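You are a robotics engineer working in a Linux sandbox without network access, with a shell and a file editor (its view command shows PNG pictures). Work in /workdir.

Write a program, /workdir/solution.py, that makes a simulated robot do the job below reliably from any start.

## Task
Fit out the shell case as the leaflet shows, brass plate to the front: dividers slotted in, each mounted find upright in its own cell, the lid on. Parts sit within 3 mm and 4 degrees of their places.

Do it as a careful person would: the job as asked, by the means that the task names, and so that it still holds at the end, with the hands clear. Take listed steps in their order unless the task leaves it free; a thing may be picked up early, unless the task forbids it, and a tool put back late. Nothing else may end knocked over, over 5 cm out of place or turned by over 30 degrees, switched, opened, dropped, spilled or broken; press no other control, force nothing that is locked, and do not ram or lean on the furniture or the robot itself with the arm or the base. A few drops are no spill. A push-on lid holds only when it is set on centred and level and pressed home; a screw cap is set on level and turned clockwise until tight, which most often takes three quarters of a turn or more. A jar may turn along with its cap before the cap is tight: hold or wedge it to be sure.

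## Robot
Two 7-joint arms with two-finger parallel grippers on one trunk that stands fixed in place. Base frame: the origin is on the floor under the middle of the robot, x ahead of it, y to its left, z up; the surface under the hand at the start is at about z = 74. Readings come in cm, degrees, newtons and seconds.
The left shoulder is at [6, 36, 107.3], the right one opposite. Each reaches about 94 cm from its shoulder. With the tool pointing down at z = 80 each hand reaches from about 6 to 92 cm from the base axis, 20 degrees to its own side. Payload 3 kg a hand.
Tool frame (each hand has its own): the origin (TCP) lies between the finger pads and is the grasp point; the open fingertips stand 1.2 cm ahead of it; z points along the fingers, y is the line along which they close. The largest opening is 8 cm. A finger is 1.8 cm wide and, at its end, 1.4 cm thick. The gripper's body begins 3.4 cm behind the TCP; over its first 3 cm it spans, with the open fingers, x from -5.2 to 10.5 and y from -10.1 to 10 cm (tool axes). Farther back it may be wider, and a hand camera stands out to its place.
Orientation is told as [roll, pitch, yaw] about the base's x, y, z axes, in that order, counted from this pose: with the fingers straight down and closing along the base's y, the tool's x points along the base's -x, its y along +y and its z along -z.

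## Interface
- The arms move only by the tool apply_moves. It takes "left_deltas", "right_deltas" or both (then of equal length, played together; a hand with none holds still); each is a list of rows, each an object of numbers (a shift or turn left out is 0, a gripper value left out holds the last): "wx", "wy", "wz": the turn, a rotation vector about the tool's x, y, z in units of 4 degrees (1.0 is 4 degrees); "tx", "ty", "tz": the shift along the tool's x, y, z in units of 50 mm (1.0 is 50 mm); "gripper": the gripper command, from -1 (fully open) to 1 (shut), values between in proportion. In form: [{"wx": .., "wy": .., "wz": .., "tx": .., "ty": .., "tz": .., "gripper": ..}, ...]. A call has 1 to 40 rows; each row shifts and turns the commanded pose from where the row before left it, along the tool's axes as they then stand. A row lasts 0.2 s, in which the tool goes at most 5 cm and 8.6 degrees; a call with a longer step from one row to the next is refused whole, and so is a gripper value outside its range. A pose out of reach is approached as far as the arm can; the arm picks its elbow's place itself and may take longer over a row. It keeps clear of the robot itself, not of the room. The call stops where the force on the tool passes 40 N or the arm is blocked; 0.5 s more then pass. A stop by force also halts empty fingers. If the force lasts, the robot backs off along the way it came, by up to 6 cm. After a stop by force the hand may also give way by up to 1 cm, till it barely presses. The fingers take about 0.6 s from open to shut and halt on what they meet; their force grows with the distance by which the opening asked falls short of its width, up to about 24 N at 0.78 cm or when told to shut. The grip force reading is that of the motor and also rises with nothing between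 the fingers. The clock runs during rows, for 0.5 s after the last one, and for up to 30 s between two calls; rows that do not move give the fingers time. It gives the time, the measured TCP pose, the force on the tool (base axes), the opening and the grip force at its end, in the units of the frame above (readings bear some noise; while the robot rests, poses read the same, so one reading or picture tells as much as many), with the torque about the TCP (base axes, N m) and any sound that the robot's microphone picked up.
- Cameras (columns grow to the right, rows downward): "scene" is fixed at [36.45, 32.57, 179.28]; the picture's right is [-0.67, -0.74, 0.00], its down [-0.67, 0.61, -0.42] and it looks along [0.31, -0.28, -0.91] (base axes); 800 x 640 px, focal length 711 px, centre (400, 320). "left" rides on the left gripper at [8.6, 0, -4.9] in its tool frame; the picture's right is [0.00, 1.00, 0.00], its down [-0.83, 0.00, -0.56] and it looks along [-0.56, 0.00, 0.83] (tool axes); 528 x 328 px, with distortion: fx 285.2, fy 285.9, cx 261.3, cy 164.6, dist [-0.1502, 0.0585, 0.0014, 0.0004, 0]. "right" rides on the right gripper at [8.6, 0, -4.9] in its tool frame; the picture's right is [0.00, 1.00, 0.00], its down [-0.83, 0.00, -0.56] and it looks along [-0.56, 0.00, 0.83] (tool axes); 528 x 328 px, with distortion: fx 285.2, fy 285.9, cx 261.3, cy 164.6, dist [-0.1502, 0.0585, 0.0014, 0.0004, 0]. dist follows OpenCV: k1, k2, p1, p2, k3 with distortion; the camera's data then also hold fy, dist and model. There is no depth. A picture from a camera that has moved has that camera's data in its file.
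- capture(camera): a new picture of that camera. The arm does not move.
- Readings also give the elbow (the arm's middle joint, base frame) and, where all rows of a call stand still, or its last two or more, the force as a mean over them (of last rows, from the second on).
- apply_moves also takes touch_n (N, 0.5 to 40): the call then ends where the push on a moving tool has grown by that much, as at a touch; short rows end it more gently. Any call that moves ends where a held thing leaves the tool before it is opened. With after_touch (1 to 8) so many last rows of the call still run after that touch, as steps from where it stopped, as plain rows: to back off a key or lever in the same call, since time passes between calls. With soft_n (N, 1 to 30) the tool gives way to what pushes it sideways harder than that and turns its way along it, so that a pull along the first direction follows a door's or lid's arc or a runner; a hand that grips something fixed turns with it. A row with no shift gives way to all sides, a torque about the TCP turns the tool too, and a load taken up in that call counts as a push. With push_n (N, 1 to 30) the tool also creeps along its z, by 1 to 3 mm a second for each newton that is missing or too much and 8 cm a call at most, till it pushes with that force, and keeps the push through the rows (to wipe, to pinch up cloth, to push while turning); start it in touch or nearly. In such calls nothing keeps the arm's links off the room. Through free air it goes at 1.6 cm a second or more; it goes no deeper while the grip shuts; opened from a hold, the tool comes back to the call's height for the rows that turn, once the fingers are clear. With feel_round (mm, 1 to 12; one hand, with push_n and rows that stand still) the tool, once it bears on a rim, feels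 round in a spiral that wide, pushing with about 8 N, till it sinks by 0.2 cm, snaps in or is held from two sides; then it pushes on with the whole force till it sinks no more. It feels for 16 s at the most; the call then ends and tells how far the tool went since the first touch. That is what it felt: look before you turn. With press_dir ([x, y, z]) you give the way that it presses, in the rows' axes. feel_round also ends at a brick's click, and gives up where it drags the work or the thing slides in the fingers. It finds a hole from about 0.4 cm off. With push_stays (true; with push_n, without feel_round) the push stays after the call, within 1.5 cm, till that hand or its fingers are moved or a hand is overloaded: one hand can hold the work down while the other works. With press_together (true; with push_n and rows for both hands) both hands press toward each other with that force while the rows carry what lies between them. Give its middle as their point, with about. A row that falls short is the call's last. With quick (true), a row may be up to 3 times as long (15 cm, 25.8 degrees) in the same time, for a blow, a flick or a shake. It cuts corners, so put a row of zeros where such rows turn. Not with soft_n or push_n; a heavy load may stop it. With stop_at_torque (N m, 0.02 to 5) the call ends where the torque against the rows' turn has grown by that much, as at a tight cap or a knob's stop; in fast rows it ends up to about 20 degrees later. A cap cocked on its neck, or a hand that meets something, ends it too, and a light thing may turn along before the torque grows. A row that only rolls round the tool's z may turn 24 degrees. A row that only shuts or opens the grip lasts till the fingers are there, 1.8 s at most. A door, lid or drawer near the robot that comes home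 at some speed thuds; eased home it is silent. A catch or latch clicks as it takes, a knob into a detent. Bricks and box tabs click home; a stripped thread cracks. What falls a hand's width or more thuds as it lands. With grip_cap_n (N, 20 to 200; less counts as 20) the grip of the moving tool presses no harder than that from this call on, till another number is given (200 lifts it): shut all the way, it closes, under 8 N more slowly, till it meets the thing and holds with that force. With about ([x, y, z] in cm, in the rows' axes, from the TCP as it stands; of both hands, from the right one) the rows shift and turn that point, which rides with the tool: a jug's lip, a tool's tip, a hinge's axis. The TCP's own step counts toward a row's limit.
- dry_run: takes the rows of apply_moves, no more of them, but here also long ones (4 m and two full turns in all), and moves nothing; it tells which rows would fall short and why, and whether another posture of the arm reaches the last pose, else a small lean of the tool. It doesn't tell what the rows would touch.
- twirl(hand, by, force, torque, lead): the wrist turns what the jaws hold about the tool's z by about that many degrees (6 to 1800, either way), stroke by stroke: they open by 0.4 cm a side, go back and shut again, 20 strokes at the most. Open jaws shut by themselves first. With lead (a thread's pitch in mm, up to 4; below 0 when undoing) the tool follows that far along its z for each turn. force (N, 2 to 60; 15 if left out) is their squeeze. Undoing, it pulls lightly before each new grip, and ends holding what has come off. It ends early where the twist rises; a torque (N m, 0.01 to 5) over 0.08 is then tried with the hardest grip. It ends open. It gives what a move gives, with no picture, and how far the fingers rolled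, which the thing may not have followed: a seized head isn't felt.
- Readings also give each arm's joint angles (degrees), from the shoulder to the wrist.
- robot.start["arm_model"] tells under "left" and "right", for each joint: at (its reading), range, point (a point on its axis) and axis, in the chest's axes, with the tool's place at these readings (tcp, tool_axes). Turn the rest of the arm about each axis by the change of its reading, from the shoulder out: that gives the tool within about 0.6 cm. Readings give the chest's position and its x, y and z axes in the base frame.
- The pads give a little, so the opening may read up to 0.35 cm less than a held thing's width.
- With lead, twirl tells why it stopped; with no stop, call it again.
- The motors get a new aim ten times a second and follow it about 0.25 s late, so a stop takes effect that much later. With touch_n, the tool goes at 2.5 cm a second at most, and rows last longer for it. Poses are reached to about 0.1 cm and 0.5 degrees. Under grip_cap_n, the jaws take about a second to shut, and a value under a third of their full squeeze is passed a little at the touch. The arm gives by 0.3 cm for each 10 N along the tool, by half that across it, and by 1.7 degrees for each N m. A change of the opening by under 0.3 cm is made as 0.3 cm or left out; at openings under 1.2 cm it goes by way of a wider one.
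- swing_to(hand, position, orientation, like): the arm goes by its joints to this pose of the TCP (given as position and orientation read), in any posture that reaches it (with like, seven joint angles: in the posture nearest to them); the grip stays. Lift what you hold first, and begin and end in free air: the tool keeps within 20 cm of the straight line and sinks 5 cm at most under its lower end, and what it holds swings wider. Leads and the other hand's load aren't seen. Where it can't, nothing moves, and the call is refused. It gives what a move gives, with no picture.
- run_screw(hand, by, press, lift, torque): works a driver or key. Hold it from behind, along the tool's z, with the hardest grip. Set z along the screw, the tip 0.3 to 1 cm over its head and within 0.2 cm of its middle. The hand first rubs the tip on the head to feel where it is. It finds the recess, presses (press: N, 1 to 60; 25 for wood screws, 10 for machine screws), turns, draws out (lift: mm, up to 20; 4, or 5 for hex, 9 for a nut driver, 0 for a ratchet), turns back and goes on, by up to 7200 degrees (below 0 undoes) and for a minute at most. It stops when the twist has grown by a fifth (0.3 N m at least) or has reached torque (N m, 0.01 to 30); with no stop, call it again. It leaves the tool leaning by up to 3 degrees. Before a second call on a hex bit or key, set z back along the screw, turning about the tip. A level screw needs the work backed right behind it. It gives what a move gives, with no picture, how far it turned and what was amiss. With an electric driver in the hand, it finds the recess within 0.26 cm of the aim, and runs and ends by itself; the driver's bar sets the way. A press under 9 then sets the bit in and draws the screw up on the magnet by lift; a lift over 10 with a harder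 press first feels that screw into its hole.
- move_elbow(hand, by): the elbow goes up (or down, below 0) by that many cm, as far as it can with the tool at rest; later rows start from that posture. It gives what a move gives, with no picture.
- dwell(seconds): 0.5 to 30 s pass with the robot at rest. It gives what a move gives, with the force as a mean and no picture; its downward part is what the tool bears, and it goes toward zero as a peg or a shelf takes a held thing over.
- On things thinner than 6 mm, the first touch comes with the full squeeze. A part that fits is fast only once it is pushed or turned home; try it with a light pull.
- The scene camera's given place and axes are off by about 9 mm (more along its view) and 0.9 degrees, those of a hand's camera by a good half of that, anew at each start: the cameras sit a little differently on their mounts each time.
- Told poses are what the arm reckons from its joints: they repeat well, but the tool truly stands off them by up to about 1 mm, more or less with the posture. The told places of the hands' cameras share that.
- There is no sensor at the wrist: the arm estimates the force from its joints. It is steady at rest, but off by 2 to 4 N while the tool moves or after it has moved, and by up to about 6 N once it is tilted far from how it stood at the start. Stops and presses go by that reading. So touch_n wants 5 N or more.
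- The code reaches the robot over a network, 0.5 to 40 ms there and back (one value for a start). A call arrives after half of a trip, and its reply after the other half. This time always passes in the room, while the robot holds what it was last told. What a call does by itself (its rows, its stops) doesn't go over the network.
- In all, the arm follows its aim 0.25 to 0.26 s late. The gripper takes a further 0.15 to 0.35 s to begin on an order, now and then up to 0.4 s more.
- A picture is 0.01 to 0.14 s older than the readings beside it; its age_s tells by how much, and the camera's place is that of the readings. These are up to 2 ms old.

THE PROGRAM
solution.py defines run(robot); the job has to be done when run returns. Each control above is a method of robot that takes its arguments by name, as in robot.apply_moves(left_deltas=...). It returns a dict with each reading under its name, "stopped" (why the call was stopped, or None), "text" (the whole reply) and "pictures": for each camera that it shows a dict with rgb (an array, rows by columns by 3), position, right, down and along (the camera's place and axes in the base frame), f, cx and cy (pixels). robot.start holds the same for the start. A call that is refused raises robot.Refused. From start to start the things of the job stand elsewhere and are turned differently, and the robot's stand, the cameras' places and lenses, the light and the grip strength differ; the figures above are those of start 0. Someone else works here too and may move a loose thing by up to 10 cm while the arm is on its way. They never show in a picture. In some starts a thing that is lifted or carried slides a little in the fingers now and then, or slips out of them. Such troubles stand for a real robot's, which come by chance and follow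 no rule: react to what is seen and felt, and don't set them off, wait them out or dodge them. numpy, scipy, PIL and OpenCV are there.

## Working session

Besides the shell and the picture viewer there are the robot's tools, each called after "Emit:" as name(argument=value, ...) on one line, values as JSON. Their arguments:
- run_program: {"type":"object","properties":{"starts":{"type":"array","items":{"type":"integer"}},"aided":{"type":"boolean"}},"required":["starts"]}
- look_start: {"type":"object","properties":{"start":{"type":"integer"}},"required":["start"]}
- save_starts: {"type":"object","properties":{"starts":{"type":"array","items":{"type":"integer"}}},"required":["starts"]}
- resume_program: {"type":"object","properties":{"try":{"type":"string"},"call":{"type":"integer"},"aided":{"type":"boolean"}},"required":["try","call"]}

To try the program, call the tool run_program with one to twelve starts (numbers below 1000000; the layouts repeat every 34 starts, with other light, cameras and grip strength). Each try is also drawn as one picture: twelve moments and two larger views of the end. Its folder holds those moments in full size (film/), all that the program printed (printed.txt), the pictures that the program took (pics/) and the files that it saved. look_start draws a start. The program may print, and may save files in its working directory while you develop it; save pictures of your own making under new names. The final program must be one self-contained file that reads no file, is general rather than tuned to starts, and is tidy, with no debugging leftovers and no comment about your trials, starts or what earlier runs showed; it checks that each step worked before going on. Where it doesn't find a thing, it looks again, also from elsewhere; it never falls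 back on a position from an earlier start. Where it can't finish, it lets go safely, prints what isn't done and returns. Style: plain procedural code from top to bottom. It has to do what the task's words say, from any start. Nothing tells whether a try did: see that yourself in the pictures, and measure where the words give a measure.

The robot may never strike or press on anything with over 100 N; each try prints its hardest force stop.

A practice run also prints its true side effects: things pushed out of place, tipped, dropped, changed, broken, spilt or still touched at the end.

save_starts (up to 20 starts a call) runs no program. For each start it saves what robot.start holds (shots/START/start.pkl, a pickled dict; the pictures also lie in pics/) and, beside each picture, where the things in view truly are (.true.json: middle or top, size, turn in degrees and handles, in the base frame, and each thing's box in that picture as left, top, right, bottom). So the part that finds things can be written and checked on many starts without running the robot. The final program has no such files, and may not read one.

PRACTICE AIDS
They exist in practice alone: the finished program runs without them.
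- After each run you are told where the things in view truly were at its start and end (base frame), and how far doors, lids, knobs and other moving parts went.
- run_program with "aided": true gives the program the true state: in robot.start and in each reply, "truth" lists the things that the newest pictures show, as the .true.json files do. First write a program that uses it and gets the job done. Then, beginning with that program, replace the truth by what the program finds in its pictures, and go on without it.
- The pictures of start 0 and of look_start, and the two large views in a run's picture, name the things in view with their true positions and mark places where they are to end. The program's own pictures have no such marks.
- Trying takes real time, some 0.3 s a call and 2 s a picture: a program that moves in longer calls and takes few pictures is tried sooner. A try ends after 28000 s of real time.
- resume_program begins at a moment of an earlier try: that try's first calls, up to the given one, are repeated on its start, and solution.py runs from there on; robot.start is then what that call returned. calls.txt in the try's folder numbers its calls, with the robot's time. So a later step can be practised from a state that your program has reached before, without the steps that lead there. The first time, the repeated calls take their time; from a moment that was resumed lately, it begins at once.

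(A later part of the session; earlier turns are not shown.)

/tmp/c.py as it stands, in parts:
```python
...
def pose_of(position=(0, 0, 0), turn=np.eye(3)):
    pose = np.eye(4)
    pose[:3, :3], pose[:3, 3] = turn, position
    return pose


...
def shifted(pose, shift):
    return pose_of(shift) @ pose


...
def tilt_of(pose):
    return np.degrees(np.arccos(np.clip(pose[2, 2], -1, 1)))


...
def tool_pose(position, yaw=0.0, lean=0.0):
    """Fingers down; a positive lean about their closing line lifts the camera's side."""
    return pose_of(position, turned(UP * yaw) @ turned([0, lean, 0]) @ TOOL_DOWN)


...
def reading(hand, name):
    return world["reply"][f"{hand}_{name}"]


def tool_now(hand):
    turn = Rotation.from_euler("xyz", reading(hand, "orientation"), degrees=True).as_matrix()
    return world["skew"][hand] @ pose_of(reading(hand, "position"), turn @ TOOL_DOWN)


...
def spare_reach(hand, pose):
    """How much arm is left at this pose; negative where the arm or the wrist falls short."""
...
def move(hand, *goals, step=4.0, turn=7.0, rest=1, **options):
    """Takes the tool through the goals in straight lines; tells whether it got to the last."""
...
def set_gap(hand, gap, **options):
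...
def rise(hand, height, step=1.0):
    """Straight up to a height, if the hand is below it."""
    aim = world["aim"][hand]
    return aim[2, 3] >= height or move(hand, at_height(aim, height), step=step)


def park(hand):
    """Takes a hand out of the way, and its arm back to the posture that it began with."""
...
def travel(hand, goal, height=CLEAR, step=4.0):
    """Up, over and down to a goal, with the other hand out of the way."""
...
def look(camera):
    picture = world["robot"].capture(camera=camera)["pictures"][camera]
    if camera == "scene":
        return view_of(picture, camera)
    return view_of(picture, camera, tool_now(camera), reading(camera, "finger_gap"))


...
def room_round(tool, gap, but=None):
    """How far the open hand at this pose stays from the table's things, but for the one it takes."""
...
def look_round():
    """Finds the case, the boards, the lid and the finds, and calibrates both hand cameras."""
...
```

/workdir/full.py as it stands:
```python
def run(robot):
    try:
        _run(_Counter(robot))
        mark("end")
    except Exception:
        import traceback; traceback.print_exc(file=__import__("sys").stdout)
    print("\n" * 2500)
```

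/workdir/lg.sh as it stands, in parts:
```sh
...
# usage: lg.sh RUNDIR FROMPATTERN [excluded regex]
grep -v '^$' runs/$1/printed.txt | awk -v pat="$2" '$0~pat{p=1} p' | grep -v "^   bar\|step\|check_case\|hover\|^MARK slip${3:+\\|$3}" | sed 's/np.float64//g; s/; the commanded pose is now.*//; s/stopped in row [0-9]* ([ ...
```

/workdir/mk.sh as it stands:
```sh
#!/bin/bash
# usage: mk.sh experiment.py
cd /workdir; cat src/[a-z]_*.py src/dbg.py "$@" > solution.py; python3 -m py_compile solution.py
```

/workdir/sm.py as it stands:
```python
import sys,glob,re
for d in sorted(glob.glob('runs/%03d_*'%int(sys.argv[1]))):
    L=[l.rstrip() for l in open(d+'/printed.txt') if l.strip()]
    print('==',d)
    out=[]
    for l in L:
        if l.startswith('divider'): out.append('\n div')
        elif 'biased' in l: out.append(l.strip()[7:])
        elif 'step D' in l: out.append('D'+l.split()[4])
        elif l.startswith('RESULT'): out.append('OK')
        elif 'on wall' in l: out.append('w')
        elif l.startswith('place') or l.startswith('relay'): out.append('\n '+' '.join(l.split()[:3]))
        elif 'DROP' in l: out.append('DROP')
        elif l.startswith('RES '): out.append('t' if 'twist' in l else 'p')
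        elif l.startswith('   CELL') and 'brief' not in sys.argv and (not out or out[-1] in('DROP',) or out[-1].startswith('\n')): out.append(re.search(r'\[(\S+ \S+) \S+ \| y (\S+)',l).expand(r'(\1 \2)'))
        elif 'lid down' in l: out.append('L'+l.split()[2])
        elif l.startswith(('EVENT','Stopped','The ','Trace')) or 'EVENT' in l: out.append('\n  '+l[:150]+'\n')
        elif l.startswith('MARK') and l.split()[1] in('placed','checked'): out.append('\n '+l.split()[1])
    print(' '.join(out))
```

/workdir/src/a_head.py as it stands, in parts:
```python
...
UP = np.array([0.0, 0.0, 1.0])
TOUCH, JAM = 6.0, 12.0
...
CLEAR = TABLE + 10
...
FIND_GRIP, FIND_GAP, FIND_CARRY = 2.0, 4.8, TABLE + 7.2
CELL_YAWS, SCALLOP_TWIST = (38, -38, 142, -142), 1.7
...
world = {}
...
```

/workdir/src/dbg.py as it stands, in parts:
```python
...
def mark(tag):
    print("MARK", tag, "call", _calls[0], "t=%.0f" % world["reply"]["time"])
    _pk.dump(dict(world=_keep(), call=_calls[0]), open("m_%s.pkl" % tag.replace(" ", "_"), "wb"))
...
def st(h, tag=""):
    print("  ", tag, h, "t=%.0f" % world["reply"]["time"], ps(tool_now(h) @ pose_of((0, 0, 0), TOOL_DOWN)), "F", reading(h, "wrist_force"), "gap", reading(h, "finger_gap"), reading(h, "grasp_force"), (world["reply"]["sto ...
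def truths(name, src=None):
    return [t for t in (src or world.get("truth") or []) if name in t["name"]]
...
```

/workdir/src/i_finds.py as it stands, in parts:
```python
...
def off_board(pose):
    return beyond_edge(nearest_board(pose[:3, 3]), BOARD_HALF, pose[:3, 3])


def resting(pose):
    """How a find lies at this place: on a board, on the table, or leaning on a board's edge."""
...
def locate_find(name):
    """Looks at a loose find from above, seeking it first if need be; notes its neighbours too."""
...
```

Emit:
run_program(starts=[110,111,112,113,114,115,116,117,118,119], aided=true)

```text
start 110: the program ran to its end; ended at 1219 s after 779 calls; force stops 0; side effects: none; picture: runs/055_start110/film.png
truly, at the start (base frame, cm): long divider middle [81.6, 33.3, 76.1], turned -93.0 degrees; short divider middle [82.6, -23.5, 76.1], turned -90.0 degrees; long divider middle [86.4, 33.1, 76.1], turned -93.0 degrees; short divider middle [87.4, -23.5, 76.1], turned -90.0 degrees; mounted pink scallop middle [66.2, -29.5, 75.8], turned 179.0 degrees; mounted green sea glass middle [56.5, -6.7, 74.8], turned 119.0 degrees; mounted white sand dollar middle [75.8, -23.5, 75.7], turned -90.0 degrees; mounted brown cockle middle [55.9, -31.3, 75.9], turned -1.0 degrees; mounted orange starfish middle [75.6, -11.7, 75.8], turned -130.0 degrees; mounted purple scallop middle [56.8, -24.7, 75.8], turned 6.0 degrees; mounted blue sea glass middle [75.8, -31.3, 75.6], turned -67.0 degrees; mounted beige whelk middle [65.1, -12.1, 76.1], turned 154.0 degrees; mounted yellow cockle middle [68.3, -23.5, 75.9], turned -113.0 degrees; glazed case lid middle [66.6, 34.1, 76.5], turned -93.0 degrees; shell case middle [73.8, 4.5, 76.3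], turned -90.0 degrees; case lid board middle [71.8, 33.8, 74.8], turned -93.0 degrees
truly, at the end (base frame, cm): long divider middle [72.1, 5.6, 76.5], turned -89.0 degrees; short divider middle [68.9, 9.0, 76.5], turned -178.0 degrees; long divider middle [65.9, 5.4, 76.5], turned -88.0 degrees; short divider middle [69.1, 2.0, 76.5], turned -179.0 degrees; mounted pink scallop middle [74.9, 12.6, 76.2], turned -87.0 degrees; mounted green sea glass middle [75.2, 5.6, 76.0], turned -89.0 degrees; mounted white sand dollar middle [75.3, -1.3, 76.1], turned -89.0 degrees; mounted brown cockle middle [68.9, 12.6, 76.3], turned -88.0 degrees; mounted orange starfish middle [69.0, 5.5, 76.2], turned -161.0 degrees; mounted purple scallop middle [69.2, -1.3, 76.2], turned -88.0 degrees; mounted blue sea glass middle [62.6, 12.3, 76.0], turned -89.0 degrees; mounted beige whelk middle [62.9, 5.4, 76.5], turned -90.0 degrees; mounted yellow cockle middle [62.9, -1.6, 76.3], turned -89.0 degrees; glazed case lid middle [68.9, 5.4, 79.7], turned -88.0 degrees; case lid board middle [69.8, 33.9, 74.8], turned -93.0 degrees; mounted shell board middle [72.7, -23.5, 74.8], turned -90.0 degrees

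start 111: the program ran to its end; ended at 1078 s after 694 calls; force stops 0; side effects: none; picture: runs/055_start111/film.png
truly, at the start (base frame, cm): long divider middle [81.7, 27.1, 76.1], turned -93.0 degrees; short divider middle [82.6, -28.5, 76.1], turned -90.0 degrees; long divider middle [86.5, 26.8, 76.1], turned -93.0 degrees; short divider middle [87.4, -28.5, 76.1], turned -90.0 degrees; mounted pink scallop middle [64.9, -37.3, 75.8], turned 24.0 degrees; mounted green sea glass middle [54.6, -21.9, 75.3], turned -104.0 degrees; mounted white sand dollar middle [75.8, -28.5, 75.7], turned -90.0 degrees; mounted brown cockle middle [58.5, -35.3, 75.9], turned -80.0 degrees; mounted orange starfish middle [75.1, -18.7, 75.8], turned -54.0 degrees; mounted purple scallop middle [60.8, -28.5, 75.8], turned -44.0 degrees; mounted blue sea glass middle [74.9, -37.8, 75.6], turned -169.0 degrees; mounted beige whelk middle [66.7, -20.6, 76.1], turned -6.0 degrees; mounted yellow cockle middle [68.3, -28.5, 75.9], turned -113.0 degrees; glazed case lid middle [65.3, 27.9, 76.5], turned 178.0 degrees; mounted shell board middle [72.8, -28.5, 74.8], turned -90.0 degrees
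truly, at the end (base frame, cm): long divider middle [72.9, -0.9, 76.5], turned -90.0 degrees; short divider middle [69.9, 2.6, 76.5], turned 0.0 degrees; long divider middle [66.8, -0.9, 76.5], turned -90.0 degrees; short divider middle [69.9, -4.4, 76.5], turned -1.0 degrees; mounted pink scallop middle [76.1, 6.1, 76.2], turned -90.0 degrees; mounted green sea glass middle [76.1, -0.9, 76.0], turned -90.0 degrees; mounted white sand dollar middle [76.0, -7.9, 76.1], turned -90.0 degrees; mounted brown cockle middle [69.8, 6.1, 76.3], turned -90.0 degrees; mounted orange starfish middle [69.9, -1.0, 76.2], turned -19.0 degrees; mounted purple scallop middle [69.8, -8.0, 76.2], turned -90.0 degrees; mounted blue sea glass middle [63.7, 6.0, 76.0], turned -90.0 degrees; mounted beige whelk middle [63.7, -0.9, 76.5], turned -90.0 degrees; mounted yellow cockle middle [63.6, -7.7, 76.3], turned -91.0 degrees; glazed case lid middle [69.8, -1.0, 79.7], turned -90.0 degrees; case lid board middle [69.8, 27.7, 74.8], turned -93.0 degrees; mounted shell board middle [72.8, -28.5, 74.8], turned -90.0 degrees

start 112: the program ran to its end; ended at 1235 s after 779 calls; force stops 0; side effects: none; picture: runs/055_start112/film.png
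truly, at the start (base frame, cm): long divider middle [81.2, 30.3, 76.1], turned -91.0 degrees; short divider middle [82.6, -28.5, 76.1], turned -90.0 degrees; long divider middle [86.0, 30.2, 76.1], turned -91.0 degrees; short divider middle [87.4, -28.5, 76.1], turned -90.0 degrees; mounted pink scallop middle [68.3, -36.3, 75.8], turned -90.0 degrees; mounted green sea glass middle [57.7, -19.5, 75.6], turned 29.0 degrees; mounted white sand dollar middle [75.8, -28.5, 75.7], turned -90.0 degrees; mounted brown cockle middle [55.1, -40.7, 75.7], turned 54.0 degrees; mounted orange starfish middle [75.8, -20.7, 75.8], turned -113.0 degrees; mounted purple scallop middle [56.7, -26.4, 75.8], turned 44.0 degrees; mounted blue sea glass middle [75.8, -36.3, 75.6], turned -67.0 degrees; mounted beige whelk middle [68.3, -20.7, 76.1], turned -44.0 degrees; mounted yellow cockle middle [64.5, -29.2, 75.9], turned -138.0 degrees; glazed case lid middle [66.2, 30.5, 76.5], turned -91.0 degrees; mounted shell board middle [72.8, -28.5, 74.8], turned -90.0 degrees
truly, at the end (base frame, cm): long divider middle [72.9, 0.0, 76.5], turned -89.0 degrees; short divider middle [69.8, 3.5, 76.5], turned 1.0 degrees; long divider middle [66.7, -0.1, 76.5], turned -89.0 degrees; short divider middle [69.9, -3.6, 76.5], turned 1.0 degrees; mounted pink scallop middle [75.9, 6.9, 76.2], turned -89.0 degrees; mounted green sea glass middle [76.0, -0.1, 76.0], turned -89.0 degrees; mounted white sand dollar middle [75.9, -7.0, 76.1], turned -89.0 degrees; mounted brown cockle middle [69.7, 6.9, 76.3], turned -90.0 degrees; mounted orange starfish middle [69.8, -0.1, 76.2], turned -90.0 degrees; mounted purple scallop middle [69.7, -7.0, 76.2], turned -88.0 degrees; mounted blue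 sea glass middle [63.4, 6.8, 76.0], turned -90.0 degrees; mounted beige whelk middle [63.7, 0.0, 76.5], turned -90.0 degrees; mounted yellow cockle middle [63.7, -7.1, 76.3], turned -89.0 degrees; glazed case lid middle [69.7, -0.1, 79.7], turned -89.0 degrees; case lid board middle [69.9, 30.4, 74.8], turned -91.0 degrees; mounted shell board middle [72.6, -28.5, 74.8], turned -90.0 degrees

start 113: the program ran to its end; ended at 790 s after 469 calls; force stops 0; side effects: none; picture: runs/055_start113/film.png
truly, at the start (base frame, cm): long divider middle [81.5, 28.2, 76.1], turned -87.0 degrees; short divider middle [82.6, -28.5, 76.1], turned -90.0 degrees; long divider middle [86.3, 28.5, 76.1], turned -87.0 degrees; short divider middle [87.4, -28.5, 76.1], turned -90.0 degrees; mounted pink scallop middle [68.3, -36.3, 75.8], turned -90.0 degrees; mounted green sea glass middle [54.9, -20.4, 75.4], turned -163.0 degrees; mounted white sand dollar middle [77.9, -31.0, 75.7], turned -128.0 degrees; mounted brown cockle middle [55.0, -42.6, 75.5], turned -33.0 degrees; mounted orange starfish middle [78.7, -15.7, 75.8], turned -160.0 degrees; mounted purple scallop middle [60.5, -34.4, 75.8], turned 112.0 degrees; mounted blue sea glass middle [77.2, -37.9, 75.6], turned -58.0 degrees; mounted beige whelk middle [68.3, -20.7, 76.1], turned -44.0 degrees; mounted yellow cockle middle [68.3, -28.5, 75.9], turned -113.0 degrees; glazed case lid middle [66.5, 25.3, 76.5], turned 168.0 degrees; shell case middle [73.8, -0.5, 76.3], turned -90.0 degrees; case lid board middle [71.8, 27.7, 74.8], turned -87.0 degrees
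truly, at the end (base frame, cm): long divider middle [73.5, -0.2, 76.5], turned 90.0 degrees; short divider middle [70.4, 3.3, 76.5], turned 0.0 degrees; long divider middle [67.3, -0.1, 76.5], turned -90.0 degrees; short divider middle [70.4, -3.6, 76.5], turned -1.0 degrees; mounted pink scallop middle [76.6, 7.0, 76.2], turned -89.0 degrees; mounted green sea glass middle [73.2, -5.3, 78.6], turned -103.0 degrees; mounted white sand dollar middle [78.2, -30.8, 75.7], turned -127.0 degrees; mounted brown cockle middle [62.8, -18.1, 75.9], turned -62.0 degrees; mounted orange starfish middle [77.4, -17.9, 75.8], turned -159.0 degrees; mounted purple scallop middle [60.8, -34.5, 75.8], turned 112.0 degrees; mounted blue sea glass middle [77.6, -37.8, 75.6], turned -57.0 degrees; mounted beige whelk middle [68.4, -20.7, 76.1], turned -43.0 degrees; mounted yellow cockle middle [68.5, -28.5, 75.9], turned -112.0 degrees; glazed case lid middle [65.2, 25.2, 76.5], turned 169.0 degrees; case lid board middle [70.5, 27.7, 74.8], turned -87.0 degrees; mounted shell board middle [73.1, -28.4, 74.8], turned -89.0 degrees

start 114: the program ran to its end; ended at 1365 s after 831 calls; force stops 0; side effects: none; picture: runs/055_start114/film.png
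truly, at the start (base frame, cm): long divider middle [86.1, 34.6, 76.1], turned -92.0 degrees; short divider middle [87.6, -23.5, 76.1], turned -90.0 degrees; long divider middle [90.9, 34.4, 76.1], turned -92.0 degrees; short divider middle [92.4, -23.5, 76.1], turned -90.0 degrees; mounted pink scallop middle [73.3, -31.3, 75.8], turned -90.0 degrees; mounted green sea glass middle [63.2, -16.4, 75.6], turned 96.0 degrees; mounted white sand dollar middle [82.1, -21.4, 75.7], turned -54.0 degrees; mounted brown cockle middle [63.9, -37.6, 75.6], turned -87.0 degrees; mounted orange starfish middle [82.2, -13.2, 75.8], turned -140.0 degrees; mounted purple scallop middle [61.4, -26.5, 75.8], turned 0.0 degrees; mounted blue sea glass middle [80.8, -31.3, 75.6], turned -67.0 degrees; mounted beige whelk middle [75.4, -12.4, 76.1], turned -79.0 degrees; mounted yellow cockle middle [69.2, -21.6, 75.9], turned -4.0 degrees; glazed case lid middle [71.1, 35.2, 76.5], turned -92.0 degrees; case lid board middle [76.3, 35.0, 74.8], turned -92.0 degrees; shell case middle [78.8, 4.5, 76.3], turned -90.0 degrees
truly, at the end (base frame, cm): long divider middle [77.9, 4.3, 76.5], turned -91.0 degrees; short divider middle [74.9, 7.8, 76.5], turned -1.0 degrees; long divider middle [71.7, 4.4, 76.5], turned -91.0 degrees; short divider middle [74.8, 0.9, 76.5], turned -1.0 degrees; mounted pink scallop middle [81.1, 11.3, 76.2], turned -89.0 degrees; mounted green sea glass middle [80.9, 4.3, 76.0], turned -91.0 degrees; mounted white sand dollar middle [80.9, -2.8, 76.1], turned -19.0 degrees; mounted brown cockle middle [74.9, 11.3, 76.3], turned -90.0 degrees; mounted orange starfish middle [74.9, 4.3, 76.2], turned -164.0 degrees; mounted purple scallop middle [74.8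, -2.7, 76.2], turned -93.0 degrees; mounted blue sea glass middle [68.8, 11.4, 76.0], turned -91.0 degrees; mounted beige whelk middle [68.8, 4.4, 76.5], turned -90.0 degrees; mounted yellow cockle middle [68.6, -2.4, 76.3], turned -91.0 degrees; glazed case lid middle [74.9, 4.4, 79.7], turned -91.0 degrees; case lid board middle [76.3, 35.0, 74.8], turned -93.0 degrees

start 115: the program ran to its end; ended at 690 s after 425 calls; force stops 0; side effects: case shell2 on the floor; picture: runs/055_start115/film.png
truly, at the start (base frame, cm): long divider middle [80.0, 31.0, 76.1], turned -92.0 degrees; short divider middle [82.6, -23.5, 76.1], turned -90.0 degrees; long divider middle [84.8, 30.9, 76.1], turned -92.0 degrees; short divider middle [87.4, -23.5, 76.1], turned -90.0 degrees; mounted pink scallop middle [68.3, -31.3, 75.8], turned -90.0 degrees; mounted green sea glass middle [55.2, -15.1, 75.5], turned 166.0 degrees; mounted white sand dollar middle [77.8, -21.8, 75.7], turned 149.0 degrees; mounted brown cockle middle [54.8, -35.9, 75.6], turned -2.0 degrees; mounted orange starfish middle [78.3, -11.7, 75.8], turned -134.0 degrees; mounted purple scallop middle [60.8, -23.5, 75.8], turned -44.0 degrees; mounted blue sea glass middle [75.7, -28.6, 75.6], turned -42.0 degrees; mounted beige whelk middle [64.3, -13.8, 76.1], turned 35.0 degrees; mounted yellow cockle middle [69.1, -20.7, 75.9], turned 21.0 degrees; glazed case lid middle [65.0, 31.5, 76.5], turned -92.0 degrees; case lid board middle [70.2, 31.3, 74.8], turned -92.0 degrees; shell case middle [73.8, 4.5, 76.3], turned -90.0 degrees
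truly, at the end (base frame, cm): long divider middle [72.5, 5.0, 76.5], turned -89.0 degrees; short divider middle [69.4, 8.5, 76.5], turned -179.0 degrees; long divider middle [66.4, 4.9, 76.5], turned -89.0 degrees; short divider middle [69.5, 1.5, 76.5], turned -179.0 degrees; mounted pink scallop middle [68.3, -31.2, 75.8], turned -91.0 degrees; mounted white sand dollar middle [77.9, -21.8, 75.7], turned 148.0 degrees; mounted brown cockle middle [58.6, -17.5, 75.9], turned -139.0 degrees; mounted orange starfish middle [78.5, -11.7, 75.8], turned -135.0 degrees; mounted purple scallop middle [60.9, -23.3, 75.8], turned -45.0 degrees; mounted blue sea glass middle [75.8, -28.6, 75.6], turned -43.0 degrees; mounted beige whelk middle [64.5, -13.7, 76.1], turned 35.0 degrees; mounted yellow cockle middle [69.2, -20.6, 75.9], turned 21.0 degrees; glazed case lid middle [64.9, 31.5, 76.5], turned -92.0 degrees; case lid board middle [70.1, 31.3, 74.8], turned -92.0 degrees; mounted shell board middle [72.9, -23.5, 74.8], turned -91.0 degrees

start 116: the program ran to its end; ended at 1295 s after 816 calls; force stops 0; side effects: none; picture: runs/055_start116/film.png
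truly, at the start (base frame, cm): long divider middle [81.4, 29.7, 76.1], turned -86.0 degrees; short divider middle [82.6, -28.5, 76.1], turned -90.0 degrees; long divider middle [86.1, 30.1, 76.1], turned -86.0 degrees; short divider middle [87.4, -28.5, 76.1], turned -90.0 degrees; mounted pink scallop middle [66.7, -36.9, 75.8], turned 48.0 degrees; mounted green sea glass middle [61.9, -22.1, 75.6], turned -173.0 degrees; mounted white sand dollar middle [76.4, -27.0, 75.7], turned -180.0 degrees; mounted brown cockle middle [56.0, -38.4, 75.9], turned 80.0 degrees; mounted orange starfish middle [75.8, -20.7, 75.8], turned -113.0 degrees; mounted purple scallop middle [55.2, -23.9, 75.7], turned 33.0 degrees; mounted blue sea glass middle [75.8, -36.3, 75.6], turned -67.0 degrees; mounted beige whelk middle [68.3, -20.7, 76.1], turned -44.0 degrees; mounted yellow cockle middle [68.3, -28.5, 75.9], turned -113.0 degrees; glazed case lid middle [64.9, 28.1, 76.5], turned -92.0 degrees; shell case middle [73.8, -0.5, 76.3], turned -90.0 degrees; case lid board middle [71.6, 29.0, 74.8], turned -86.0 degrees
truly, at the end (base frame, cm): long divider middle [73.2, 0.0, 76.5], turned -90.0 degrees; short divider middle [70.1, 3.5, 76.5], turned 0.0 degrees; long divider middle [67.0, 0.0, 76.5], turned -90.0 degrees; short divider middle [70.2, -3.5, 76.5], turned 0.0 degrees; mounted pink scallop middle [76.3, 7.0, 76.2], turned -88.0 degrees; mounted green sea glass middle [76.3, 0.0, 76.0], turned -90.0 degrees; mounted white sand dollar middle [76.3, -7.0, 76.1], turned -161.0 degrees; mounted brown cockle middle [70.1, 7.0, 76.3], turned -88.0 degrees; mounted orange starfish middle [70.2, 0.0, 76.2], turned -91.0 degrees; mounted purple scallop middle [70.2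, -7.1, 76.2], turned -90.0 degrees; mounted blue sea glass middle [63.9, 6.9, 76.0], turned -90.0 degrees; mounted beige whelk middle [63.9, -0.1, 76.5], turned -89.0 degrees; mounted yellow cockle middle [63.9, -7.0, 76.3], turned -90.0 degrees; glazed case lid middle [70.1, -0.1, 79.7], turned -90.0 degrees; case lid board middle [70.6, 28.9, 74.8], turned -85.0 degrees; mounted shell board middle [72.8, -28.5, 74.8], turned -90.0 degrees

start 117: the program ran to its end; ended at 1381 s after 874 calls; force stops 1, the hardest at 40 N; side effects: none; picture: runs/055_start117/film.png
truly, at the start (base frame, cm): long divider middle [81.7, 44.7, 76.1], turned -89.0 degrees; short divider middle [82.6, -13.5, 76.1], turned -90.0 degrees; long divider middle [86.5, 44.8, 76.1], turned -89.0 degrees; short divider middle [87.4, -13.5, 76.1], turned -90.0 degrees; mounted pink scallop middle [64.0, -22.7, 75.8], turned -159.0 degrees; mounted green sea glass middle [57.3, -4.5, 75.6], turned 175.0 degrees; mounted white sand dollar middle [76.6, -14.5, 75.7], turned 1.0 degrees; mounted brown cockle middle [56.7, -19.8, 75.9], turned 94.0 degrees; mounted orange starfish middle [75.8, -5.7, 75.8], turned -113.0 degrees; mounted purple scallop middle [60.8, -13.5, 75.8], turned -44.0 degrees; mounted blue sea glass middle [71.2, -22.7, 75.6], turned 106.0 degrees; mounted beige whelk middle [68.3, -5.7, 76.1], turned -44.0 degrees; mounted yellow cockle middle [68.3, -13.5, 75.9], turned -113.0 degrees; glazed case lid middle [66.7, 44.6, 76.5], turned -89.0 degrees; mounted shell board middle [72.8, -13.5, 74.8], turned -90.0 degrees; shell case middle [73.8, 14.5, 76.3], turned -90.0 degrees
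truly, at the end (base frame, cm): long divider middle [72.9, 14.7, 76.5], turned -89.0 degrees; short divider middle [69.8, 18.2, 76.5], turned -179.0 degrees; long divider middle [66.7, 14.7, 76.5], turned -89.0 degrees; short divider middle [69.8, 11.2, 76.5], turned -180.0 degrees; mounted pink scallop middle [75.9, 21.8, 76.2], turned -89.0 degrees; mounted green sea glass middle [75.9, 14.7, 76.0], turned -90.0 degrees; mounted white sand dollar middle [76.0, 7.7, 76.1], turned -18.0 degrees; mounted brown cockle middle [69.7, 21.6, 76.3], turned -90.0 degrees; mounted orange starfish middle [69.8, 14.7, 76.2], turned -90.0 degrees; mounted purple scallop middle [69.8, 7.6, 76.2], turned -90.0 degrees; mounted blue sea glass middle [63.5, 21.6, 76.0], turned -89.0 degrees; mounted beige whelk middle [63.6, 14.6, 76.5], turned -88.0 degrees; mounted yellow cockle middle [63.6, 7.7, 76.3], turned -90.0 degrees; glazed case lid middle [69.7, 14.8, 79.7], turned -89.0 degrees; case lid board middle [72.2, 44.6, 74.8], turned -89.0 degrees; shell case middle [69.8, 14.7, 76.3], turned -89.0 degrees

start 118: the program ran to its end; ended at 1225 s after 738 calls; force stops 0; side effects: none; picture: runs/055_start118/film.png
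truly, at the start (base frame, cm): long divider middle [82.4, 34.2, 76.1], turned -91.0 degrees; short divider middle [82.6, -23.5, 76.1], turned -90.0 degrees; long divider middle [87.2, 34.1, 76.1], turned -91.0 degrees; short divider middle [87.4, -23.5, 76.1], turned -90.0 degrees; mounted pink scallop middle [65.2, -30.8, 75.8], turned 179.0 degrees; mounted green sea glass middle [61.4, -11.5, 75.6], turned 115.0 degrees; mounted white sand dollar middle [78.0, -24.1, 75.7], turned -169.0 degrees; mounted brown cockle middle [55.0, -35.6, 75.7], turned 114.0 degrees; mounted orange starfish middle [76.8, -10.7, 75.8], turned -94.0 degrees; mounted purple scallop middle [54.8, -25.1, 75.6], turned 110.0 degrees; mounted blue sea glass middle [75.8, -31.3, 75.6], turned -67.0 degrees; mounted beige whelk middle [68.3, -15.7, 76.1], turned -44.0 degrees; mounted yellow cockle middle [76.0, -17.4, 75.9], turned 108.0 degrees; glazed case lid middle [67.1, 32.2, 76.5], turned -16.0 degrees; mounted shell board middle [72.8, -23.5, 74.8], turned -90.0 degrees; case lid board middle [72.6, 34.3, 74.8], turned -91.0 degrees
truly, at the end (base frame, cm): long divider middle [72.6, 5.5, 76.5], turned 92.0 degrees; short divider middle [69.4, 8.9, 76.5], turned -178.0 degrees; long divider middle [66.4, 5.4, 76.5], turned -88.0 degrees; short divider middle [69.6, 1.9, 76.5], turned -178.0 degrees; mounted pink scallop middle [68.6, -24.6, 75.7], turned -101.0 degrees; mounted green sea glass middle [75.7, 5.4, 76.0], turned -89.0 degrees; mounted white sand dollar middle [75.7, -1.6, 76.1], turned -162.0 degrees; mounted brown cockle middle [69.3, 12.4, 76.3], turned -88.0 degrees; mounted orange starfish middle [69.4, 5.4, 76.2], turned -88.0 degrees; mounted purple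 scallop middle [69.5, -1.5, 76.2], turned -89.0 degrees; mounted blue sea glass middle [63.1, 12.1, 76.0], turned -89.0 degrees; mounted beige whelk middle [63.3, 5.2, 76.5], turned -89.0 degrees; mounted yellow cockle middle [63.6, -1.7, 76.3], turned -89.0 degrees; glazed case lid middle [64.8, 32.2, 76.5], turned -17.0 degrees; case lid board middle [70.1, 34.4, 74.8], turned -91.0 degrees; mounted shell board middle [72.7, -23.4, 74.8], turned -90.0 degrees

start 119: the program ran to its end; ended at 1827 s after 1135 calls; force stops 0; side effects: none; picture: runs/055_start119/film.png
truly, at the start (base frame, cm): long divider middle [81.2, 32.3, 76.1], turned -88.0 degrees; short divider middle [81.9, -22.9, 76.1], turned -87.0 degrees; long divider middle [86.0, 32.5, 76.1], turned -88.0 degrees; short divider middle [86.7, -22.7, 76.1], turned -87.0 degrees; mounted pink scallop middle [67.9, -31.3, 75.8], turned -87.0 degrees; mounted green sea glass middle [55.5, -15.1, 75.6], turned 78.0 degrees; mounted white sand dollar middle [75.1, -23.2, 75.7], turned -87.0 degrees; mounted brown cockle middle [56.6, -21.9, 75.9], turned -100.0 degrees; mounted orange starfish middle [74.7, -15.4, 75.8], turned -110.0 degrees; mounted purple scallop middle [81.7, -37.1, 75.5], turned 128.0 degrees; mounted blue sea glass middle [77.7, -28.9, 75.6], turned 170.0 degrees; mounted beige whelk middle [67.2, -15.7, 76.1], turned -41.0 degrees; mounted yellow cockle middle [66.6, -25.7, 75.9], turned 96.0 degrees; glazed case lid middle [66.2, 31.7, 76.5], turned -88.0 degrees; shell case middle [73.8, 4.5, 76.3], turned -90.0 degrees; case lid board middle [71.4, 31.9, 74.8], turned -88.0 degrees
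truly, at the end (base frame, cm): long divider middle [73.5, 5.0, 76.5], turned -90.0 degrees; short divider middle [70.4, 8.5, 76.5], turned 0.0 degrees; long divider middle [67.3, 5.0, 76.5], turned -90.0 degrees; short divider middle [70.4, 1.5, 76.5], turned 0.0 degrees; mounted pink scallop middle [76.6, 11.9, 76.2], turned -89.0 degrees; mounted green sea glass middle [76.5, 5.2, 76.0], turned -90.0 degrees; mounted white sand dollar middle [76.5, -2.0, 76.1], turned -90.0 degrees; mounted brown cockle middle [70.4, 12.1, 76.3], turned -90.0 degrees; mounted orange starfish middle [70.5, 5.1, 76.2], turned -91.0 degrees; mounted purple scallop middle [70.3, -1.9, 76.2], turned -91.0 degrees; mounted blue sea glass middle [64.2, 12.0, 76.0], turned -89.0 degrees; mounted beige whelk middle [64.3, 5.2, 76.5], turned -89.0 degrees; mounted yellow cockle middle [64.1, -1.9, 76.3], turned -90.0 degrees; glazed case lid middle [70.3, 5.0, 79.7], turned -90.0 degrees; case lid board middle [70.4, 31.9, 74.8], turned -88.0 degrees; mounted shell board middle [72.2, -23.2, 74.8], turned -87.0 degrees
```

```bash
cd /workdir && python3 sm.py 55 brief | tr '\n' '|' | sed 's/|==/\n==/g; s/place //g; s/ *| */|/g; s/stopped in row//g; s/: the held thing left the tool; the[a-z ]*/ LEFT/g; s/: the force on the tool/ FORCE/g' | cut -c1-1100
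```

```text
== runs/055_start110||relay green sea|relay brown cockle|div w D0.01 OK|div w D0.01 OK|div w D0.00 OK|div w D-0.02 OK|green sea|white sand|brown cockle p|orange starfish|purple scallop|blue sea|beige whelk|yellow cockle|relay pink scallop|pink scallop|placed p|checked L0
== runs/055_start111||relay green sea|div w D-0.01 OK|div w D-0.01 OK|div w D0.01 OK|div w D0.02 OK|pink scallop|green sea|white sand|brown cockle|orange starfish|purple scallop|blue sea|beige whelk|yellow cockle|placed|checked L0
== runs/055_start112||relay brown cockle|div w D0.03 OK|div w D0.01 OK|div w D0.01 OK|div w D0.03 OK|pink scallop|green sea p|white sand|brown cockle p|orange starfish|purple scallop|blue sea|beige whelk|yellow cockle p|placed t|checked L0
== runs/055_start113||relay green sea|relay brown cockle|relay orange starfish|div w D0.01 OK|div w D-0.01 OK|div w D-0.02 OK|div w D-0.03 OK|pink scallop|green sea|EVENT call 400 t=669 left [69.95 -2.56 81.19|y -46.63 t -0.42 0.15] gap 0.24  10 (left hand) LEFT||EVENT held by the shell left t=669 [69.95 -2.56 81.19|y -46.63 t -0.42 0.15] F [1.1, 0.0, 0.1] gap 0.24 0.1  10 (left hand): the he||EVENT slip 1 view 67 [69.97 -2.52 84.  ] long divider [68.5, -0.1, 76.5] y-180 t0; green sea glass [68.3, -5.3, 78.6] y-12 t0||Stopped: the green sea glass is nowhere to be seen. Not fitted: the green sea glass, the white sand dollar, the brown cockle, the orange starfish, the|
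== runs/055_start114||relay brown cockle|relay purple scallop|div w D0.05 OK|div w D-0.01 OK|div w D-0.01 OK|div w D-0.03 OK|green sea|white sand p|brown cockle|orange starfish|purple scallop p|blue sea|beige whelk p p|yellow cockle|relay pink scallop|pink scallop|placed|checked L0 L0.1
== runs/055_start115||relay green sea|EVENT call 52 t=82 right [54.80 -15.05 81.14|y -52.47 t -0.18 -20.73] gap 2.56  6 (right hand) LEFT||EVENT slip 1 view 20 [ 54.79 -15.06  81.24] green sea glass [53.7, -14.3, 74.8] y-137 t0; beige whelk [64.3, -13.8, 76.1] y125 t0||relay green sea|relay green sea|relay brown cockle|div w D-0.02 OK|div w D0.04 OK|div w D1.13 D-0.03 OK|div|EVENT call 316 t=510 right [84.10 -25.44 77.01|y 89.19 t 0.00 0.10] gap 0.36  ['thud, thud', 'heard: thud, thud']|w D-0.01 OK|Stopped: the green sea glass is nowhere to be seen. Not fitted: the pink scallop, the green sea glass, the white sand dollar, the brown cockle, the or|
== runs/055_start116||relay brown cockle|relay purple scallop|div w D0.01 OK|div w D-0.03 OK|div w D0.14 OK|div w D-0.05 OK|pink scallop t p|green sea|white sand|brown cockle t p|orange starfish|purple scallop p|blue sea|beige whelk|yellow cockle|placed|checked L0
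== runs/055_start117||div w D-0.02 OK|div w D0.00 OK|div w D0.00 OK|div w D0.00 OK|pink scallop|green sea|white sand|brown cockle|orange starfish|purple scallop|blue sea p p p|EVENT call 614 t=965 left [56.84 21.74 78.16|y 1.74 t 0.30 -0.09] gap 0.99  9 (left hand) FORCE passed its limit at 4|p|beige whelk p|yellow cockle|placed t p p p|checked L0
== runs/055_start118||relay brown cockle|relay orange starfish|relay purple scallop|div w D-0.02 OK|div w D0.01 OK|div w D-0.05 OK|div w D0.01 OK|green sea p|white sand|brown cockle|orange starfish|purple scallop|blue sea|beige whelk p|yellow cockle|relay pink scallop|EVENT call 647 t=1036 right [55.79 -24.35 81.20|y -76.62 t -0.05 -0.22] gap 3.0  6 (right hand) LEFT||EVENT slip 1 view 99 [ 55.93 -24.34  76.58] pink scallop [65.1, -24.5, 75.7] y-11 t165; yellow cockle [58.8, -1.9, 76.3] y2 t0||Stopped: the pink scallop is nowhere to be seen. Not fitted: the pink scallop, the lid.|
== runs/055_start119||relay purple scallop|relay purple scallop|relay purple scallop|div w D0.02 OK|div w D-0.01 OK|div w D0.15 OK|div w D2.00 D2.00 w D1.58 D1.41 w D-0.02 OK|green sea|white sand|brown cockle p|orange starfish p p|beige whelk p p|yellow cockle t p|relay pink scallop|pink scallop|relay pink scallop|pink scallop t t p t p|relay purple scallop|purple scallop|EVENT call 920 t=1471 right [70.09 -33.83 81.14|y 43.82 t 0.00 0.00] gap 2.7  5 (right hand) LEFT||EVENT slip 1 view 126 [65.46 -1.94 81.18] short divider [65.5, 1.5, 76.5] y90 t0; white sand dollar [71.6, -1.9, 76.1] y0 t0||purple scallop p|blue sea|placed t p|checked L0|
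```

```bash
cd /workdir && cat > slidestat.py <<'EOF'
import glob,re,numpy as np
Z=[];big=[];LZ=[]
for d in sorted(glob.glob('runs/0[345][0-9]_*')):
    try: L=open(d+'/printed.txt').read().splitlines()
    except: continue
    first=False; lid=False
    for l in L:
        if l.startswith('divider'): first=True
        if 'at fallen' in l or 'EVENT inj' in l: first=False
        m=re.match(r'\s+on wall \[(\S+) (\S+) (\S+) \| y (\S+)',l)
        if m and first:
            first=False; z=float(m[3]); Z.append(z)
            if abs(z)>0.13: big.append((d[5:].replace('_start','s'),z))
        if l.startswith('lid at'): lid=True
        m=re.match(r'\s+held \d+ \[(\S+) (\S+) (\S+) \| y (\S+) t (\S+) (\S+)\]',l)
        if m and lid: lid=False; LZ.append(float(m[3]))
print(len(Z),np.percentile(Z,[1,10,50,90,99])); print(big); print(sorted(LZ))
EOF
python3 slidestat.py; grep -v '^$' runs/055_start115/printed.txt | awk '/MARK looked/{p=1} p' | sed 's/np.float64//g' | cut -c1-170 | head -24
```

```text
205 [-0.0896 -0.04    0.01    0.076   0.9256]
[('035s16', -0.72), ('035s16', 1.12), ('036s4', -0.14), ('042s5', 0.93), ('042s6', 0.68), ('048s45', 0.14), ('048s46', 0.32), ('050s46', 0.22), ('052s103', 0.17), ('052s104', 0.19), ('052s106', 0.2), ('053s103', 1.2), ('053s104', 0.82), ('054s106', 0.6), ('055s118', 0.25)]
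[-1.7, -1.32, -0.61, -0.58, -0.55, -0.25, -0.17, -0.13, -0.08, -0.04, -0.04, -0.04, -0.04, -0.03, -0.03, -0.02, -0.02, -0.01, 0.0, -0.0, 0.0, -0.0, 0.01, 0.01, 0.02, 0.02, 0.03, 0.03, 0.03, 0.03, 0.04, 0.04, 0.04, 0.04, 0.04, 0.05, 0.05, 0.05, 0.05, 0.05, 0.05, 0.05, 0.06, 0.06, 0.06, 0.07, 0.07, 0.09, 0.11, 0.13, 0.19, 0.23, 0.26, 0.26, 0.74]
MARK looked call 40 t=60
   measure green sea glass 18 [55.37 -15.09 74.71 | y -102.32 t 0.02 -20.94] 0.81 off 0.3
relay green sea glass right [58.15 -16.50 74.80 | y -102.32 t 0.00 0.00]
   hover 19 [-0.10 0.10 0.00 | y 0.00 t 0.00 0.00] 0.48
   gripped right t=81 [54.79 -15.01 76.58 | y -52.47 t -0.18 -20.73] F [-2.1, 0.2, -0.8] gap 3.57 24.1  
EVENT call 52 t=82 right [54.80 -15.05 81.14 | y -52.47 t -0.18 -20.73] gap 2.56 stopped in row 6 (right hand): the held thing left the tool; the commanded pose is now th
EVENT slip 1 view 20 [ 54.79 -15.06  81.24] green sea glass [53.7, -14.3, 74.8] y-137 t0; beige whelk [64.3, -13.8, 76.1] y125 t0
MARK slip1 call 55 t=83
   measure green sea glass 21 [53.89 -14.30 74.43 | y -135.88 t 0.01 -12.66] 0.74 off 1.8
relay green sea glass right [58.15 -16.50 74.80 | y -135.88 t 0.00 0.00]
   hover 22 [-0.11 -0.22 -0.00 | y 0.00 t -0.00 -0.00] 0.35
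   gripped right t=102 [53.36 -14.05 76.43 | y -75.69 t 0.06 -12.46] F [-2.9, -0.1, 2.6] gap 2.94 23.5  
   measure green sea glass 23 [54.17 -14.15 74.42 | y -137.60 t 0.01 -13.67] 0.76 off 1.5
relay green sea glass right [58.14 -16.00 74.80 | y -137.60 t 0.00 0.00]
   hover 24 [-0.02 -0.22 0.00 | y -0.00 t 0.00 0.00] 0.4
   gripped right t=121 [53.53 -13.91 76.91 | y -67.75 t 0.34 -13.87] F [-3.2, 1.2, 10.1] gap 0.0 18.5  
   measure brown cockle 25 [55.16 -35.64 74.59 | y 93.64 t 0.02 -18.89] 0.91 off 0.5
relay brown cockle right [59.15 -17.50 74.80 | y -41.36 t 0.00 0.00]
   hover 26 [-0.11 -0.01 0.00 | y -0.00 t -0.00 -0.00] 0.62
   gripped right t=145 [54.51 -35.76 76.55 | y 93.67 t 0.11 -19.13] F [-0.8, -0.4, 0.1] gap 3.57 23.9  
   set down right t=155 [59.12 -17.42 76.96 | y -41.51 t -0.22 0.06] F [-1.8, 1.6, 0.0] gap 3.57 23.8 stopped in row 17 (right hand): the force on the tool change 
   measure orange starfish 27 [78.73 -11.66 74.79 | y 27.30 t 0.00 0.00] 0.86 off -1.2
MARK tidied call 101 t=163
   shoved left t=185 [56.81 4.53 78.32 | y 0.31 t 0.00 0.00] F [4.4, -0.5, -0.1] gap 6.99 0.1  
```

```bash
cd /workdir && grep -v '^$' runs/055_start117/printed.txt | awk '/place blue/{p=1} p' | sed 's/np.float64//g' | grep -v check_case | cut -c1-200 | head -36;  grep -v '^$' runs/055_start119/printed.txt | awk '/MARK looked/{p=1} p' | grep "^relay\|^place\|measure \(pink\|purple\)" | cut -c1-120
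```

```text
place blue sea glass right merit 0.64 yaw 142
   hover 82 [-0.07 0.09 0.00 | y 0.00 t 0.00 0.00] 0.52
   gripped right t=845 [66.08 -22.84 76.81 | y -21.64 t 0.13 0.06] F [0.2, -1.7, 1.0] gap 3.54 33.0  
      T mounted blue sea glass [58.8, 21.7, 80.0] -1.0 0
   in cell True [0.03 -0.02 0.07 | y -0.21 t -0.38 0.17] [-1.3, 0.0, 1.0] 3.54
   CELL blue sea glass 84 [0.22 -0.17 0.03 | y -0.00 t 0.00 0.00] score 1.70 share 0.97
      T mounted blue sea glass [58.8, 21.6, 76.0] 0.0 0
   press left [0.95 -1.57 0.00 | y 117.64 t 0.00 0.00] tips 1.74
   preload [0. 0. 0.] [-1.6, 0.1, 0.3]
   CELL blue sea glass 85 [0.22 -0.19 0.03 | y 0.03 t 0.00 0.00] score 1.79 share 1.00
      T mounted blue sea glass [58.8, 21.6, 76.0] 0.0 0
RES blue sea glass push lag -0.08 0.0 wanted [-0.22  0.17] 0.0 left [-0.22  0.19] -0.0
   press left [0.89 -1.62 0.00 | y 115.19 t 0.00 0.00] tips 1.74
   preload [-0.18  0.08 -0.3 ] [1.7, -1.8, 4.6]
   CELL blue sea glass 86 [-0.31 0.32 0.03 | y 0.40 t 0.00 0.00] score 1.79 share 0.98
      T mounted blue sea glass [58.3, 22.1, 76.0] 0.0 0
RES blue sea glass push lag 0.21 0.0 wanted [-0.22  0.19] -0.0 left [ 0.31 -0.32] -0.4
   press left [-0.87 1.80 0.00 | y -69.37 t 0.00 0.00] tips 1.72
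   preload [-0.17 -0.05 -0.31] [-0.1, 2.2, 5.0]
   CELL blue sea glass 87 [-0.27 -0.01 0.03 | y 0.55 t 0.00 0.00] score 1.78 share 0.98
      T mounted blue sea glass [58.4, 21.8, 76.0] 0.0 0
RES blue sea glass push lag -0.12 0.0 wanted [ 0.31 -0.32] -0.4 left [0.27 0.01] -0.6
EVENT call 614 t=965 left [56.84 21.74 78.16 | y 1.74 t 0.30 -0.09] gap 0.99 stopped in row 9 (left hand): the force on the tool passed its limit at 40 N (the readings are from after the stop); the co
   press left [-1.85 -0.06 0.00 | y 1.89 t 0.00 0.00] tips 1.76
   preload [0. 0. 0.] [-0.3, -0.4, -0.1]
   CELL blue sea glass 88 [-0.22 0.01 0.03 | y 0.37 t 0.00 0.00] score 1.81 share 0.98
      T mounted blue sea glass [58.4, 21.8, 76.0] 0.0 0
RES blue sea glass push lag 0.06 0.0 wanted [0.27 0.01] -0.6 left [ 0.22 -0.01] -0.4
   measure beige whelk 89 [63.01 -5.82 74.77 | y 45.93 t 0.00 0.00] 0.95 off -5.2
place beige whelk right merit 0.75 yaw 142
   hover 90 [-0.03 -0.01 0.00 | y 0.00 t 0.00 0.00] 0.56
   gripped right t=998 [63.04 -5.80 76.82 | y -172.04 t 0.23 -0.17] F [-0.2, 0.4, 2.9] gap 3.54 33.4  
      T mounted beige whelk [58.5, 14.8, 80.4] 0.0 0
   in cell True [0.06 -0.01 0.01 | y 0.12 t 0.10 -0.20] [-1.8, 0.2, 1.6] 3.54
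   CELL beige whelk 92 [0.53 -0.47 -0.02 | y 2.75 t 0.00 0.00] score 0.94 share 0.96
      T mounted beige whelk [59.2, 14.3, 76.5] 2.0 0
   measure purple scallop 17 [81.70 -36.77 74.54 | y -142.83 t 16.39 0.78] 0.85 off 0.9
relay purple scallop right [61.50 -34.33 74.80 | y -127.83 t 0.00 0.00]
   measure purple scallop 19 [81.71 -36.74 74.52 | y -142.85 t 16.58 0.79] 0.85 off 0.9
relay purple scallop right [61.50 -34.33 74.80 | y -127.85 t 0.00 0.00]
   measure purple scallop 21 [81.72 -36.72 74.55 | y -142.61 t 16.64 0.79] 0.84 off 0.9
relay purple scallop right [61.50 -34.33 74.80 | y -127.61 t 0.00 0.00]
   measure pink scallop 69 [64.96 -31.54 74.82 | y 3.23 t 0.00 0.00] 0.94 off -5.2
place green sea glass left merit 0.63 yaw -142
place white sand dollar right merit 0.80 yaw 142
place brown cockle left merit 0.79 yaw -38
place orange starfish right merit 0.78 yaw 38
   measure purple scallop 89 [80.13 -37.19 74.42 | y -112.08 t 14.30 0.79] 0.84 off 1.3
place beige whelk left merit 0.75 yaw -38
place yellow cockle right merit 0.63 yaw 142
   measure pink scallop 103 [65.00 -31.58 74.83 | y 3.42 t 0.00 0.00] 0.94 off -5.1
   measure purple scallop 104 [80.12 -37.22 74.42 | y -112.39 t 14.17 0.78] 0.86 off 1.4
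   measure pink scallop 106 [65.03 -31.56 74.85 | y 3.14 t 0.00 0.00] 0.94 off -5.1
relay pink scallop right [56.45 -24.15 74.80 | y 3.14 t 0.00 0.00]
   measure pink scallop 108 [56.30 -24.19 74.82 | y 3.25 t 0.00 0.00] 0.94 off -4.3
place pink scallop left merit 0.80 yaw -38
   measure pink scallop 111 [59.79 -32.15 74.85 | y 4.46 t 0.00 0.00] 0.93 off -4.8
relay pink scallop right [55.01 -25.23 74.80 | y 4.46 t 0.00 0.00]
   measure pink scallop 113 [55.05 -25.31 74.83 | y 4.44 t 0.00 0.00] 0.94 off -3.0
place pink scallop left merit 0.80 yaw -38
   measure purple scallop 122 [80.11 -37.20 74.41 | y -112.39 t 14.22 0.79] 0.86 off 1.3
relay purple scallop right [70.01 -33.92 74.80 | y -97.39 t 0.00 0.00]
   measure purple scallop 124 [70.01 -33.85 74.81 | y -98.12 t 0.00 0.00] 0.89 off -2.6
place purple scallop right merit 0.70 yaw 142
   measure purple scallop 131 [69.77 -31.93 74.82 | y -97.71 t 0.00 0.00] 0.88 off -4.5
place purple scallop right merit 0.70 yaw 142
place blue sea glass right merit 0.17 yaw 142
```

```bash
cd /workdir
cat > e29.py <<'EOF'
def find_hold(yaw): return tool_pose(UP * world.get("grip height", 2.0), yaw)
def tr(name):
    t = truths(name); return t[0] if t else None
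def do_job():
    look_round(); rng = np.random.default_rng(int(__import__("time").time()))
    variants = [("C", 1.45, 3.35), ("D", 1.45, 3.6)]
    k0 = rng.integers(2)
    for k in range(14):
        tag, height, squeeze = variants[(k + k0) % len(variants)]
        world["grip height"] = height
        names = [n for n, p in world["finds"].items() if off_board(p) < -1.5 and p[0, 3] < 77 and tilt_of(p) < 1]
        name = names[rng.integers(len(names))]
        try:
            pose = locate_find(name)
        except Trouble:
            continue
        grips = [(min(room_round(pose @ find_hold(y), FIND_GAP, name), 0.8), y) for y in CELL_YAWS if spare_reach("right", pose @ find_hold(y)) > 0.7]
        if not grips or max(grips)[0] < 0.15: continue
        hold = find_hold(max(grips)[1]); hand = "right"
        set_gap(hand, FIND_GAP); travel(hand, pose @ pose_of(UP * 3) @ hold)
        if not move(hand, pose @ hold, step=0.5, touch_n=TOUCH): st(hand, "touched"); rise(hand, CLEAR); continue
        gap = set_gap(hand, squeeze); force = reading(hand, "grasp_force")
        at = tool_now(hand); z0 = tr(name)["centre"][2]
        rise(hand, FIND_CARRY); up = world["aim"][hand]
        away = shifted(up, (np.array([66, world["boards"]["right"][1, 3], up[2, 3]]) - up[:3, 3]) * 1.0 + (0, 3, 0))
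        ok = move(hand, away, up, step=3, rest=3); why = world["reply"]["stopped"]
        g2, f2 = reading(hand, "finger_gap"), reading(hand, "grasp_force"); p2 = tool_now(hand)
        if ok and f2 > 3:
            look(hand); t = tr(name)
            slid = (t["centre"][2] - z0) - (p2 - at)[2, 3] if t else np.nan
            move(hand, shifted(at, -0.2 * UP), step=0.3, touch_n=TOUCH)
            print("CARRY", tag, name, "gap %.2f F %.0f -> %.2f %.0f slid %.2f tilt %s" % (gap, force, g2, f2, slid, t and t["tilt"]))
            set_gap(hand, FIND_GAP); rise(hand, CLEAR)
        else:
            world["robot"].dwell(seconds=2); park(hand); v = look("scene"); t = tr(name)
            print("LOST", tag, name, "gap %.2f F %.0f -> %.2f %.0f" % (gap, force, g2, f2), p2[:3, 3], t and (t["centre"], t["tilt"]), (why or "")[:70])
            mark("lost%d" % k)
            world["finds"].pop(name)
            if t and t["tilt"] < 5: world["finds"][name] = resting(pose_of(t["centre"]))
            else: world["placed"].append(name)
def put_work_back(): pass
EOF
./mk.sh e29.py full.py && echo built
```

```text
built
```

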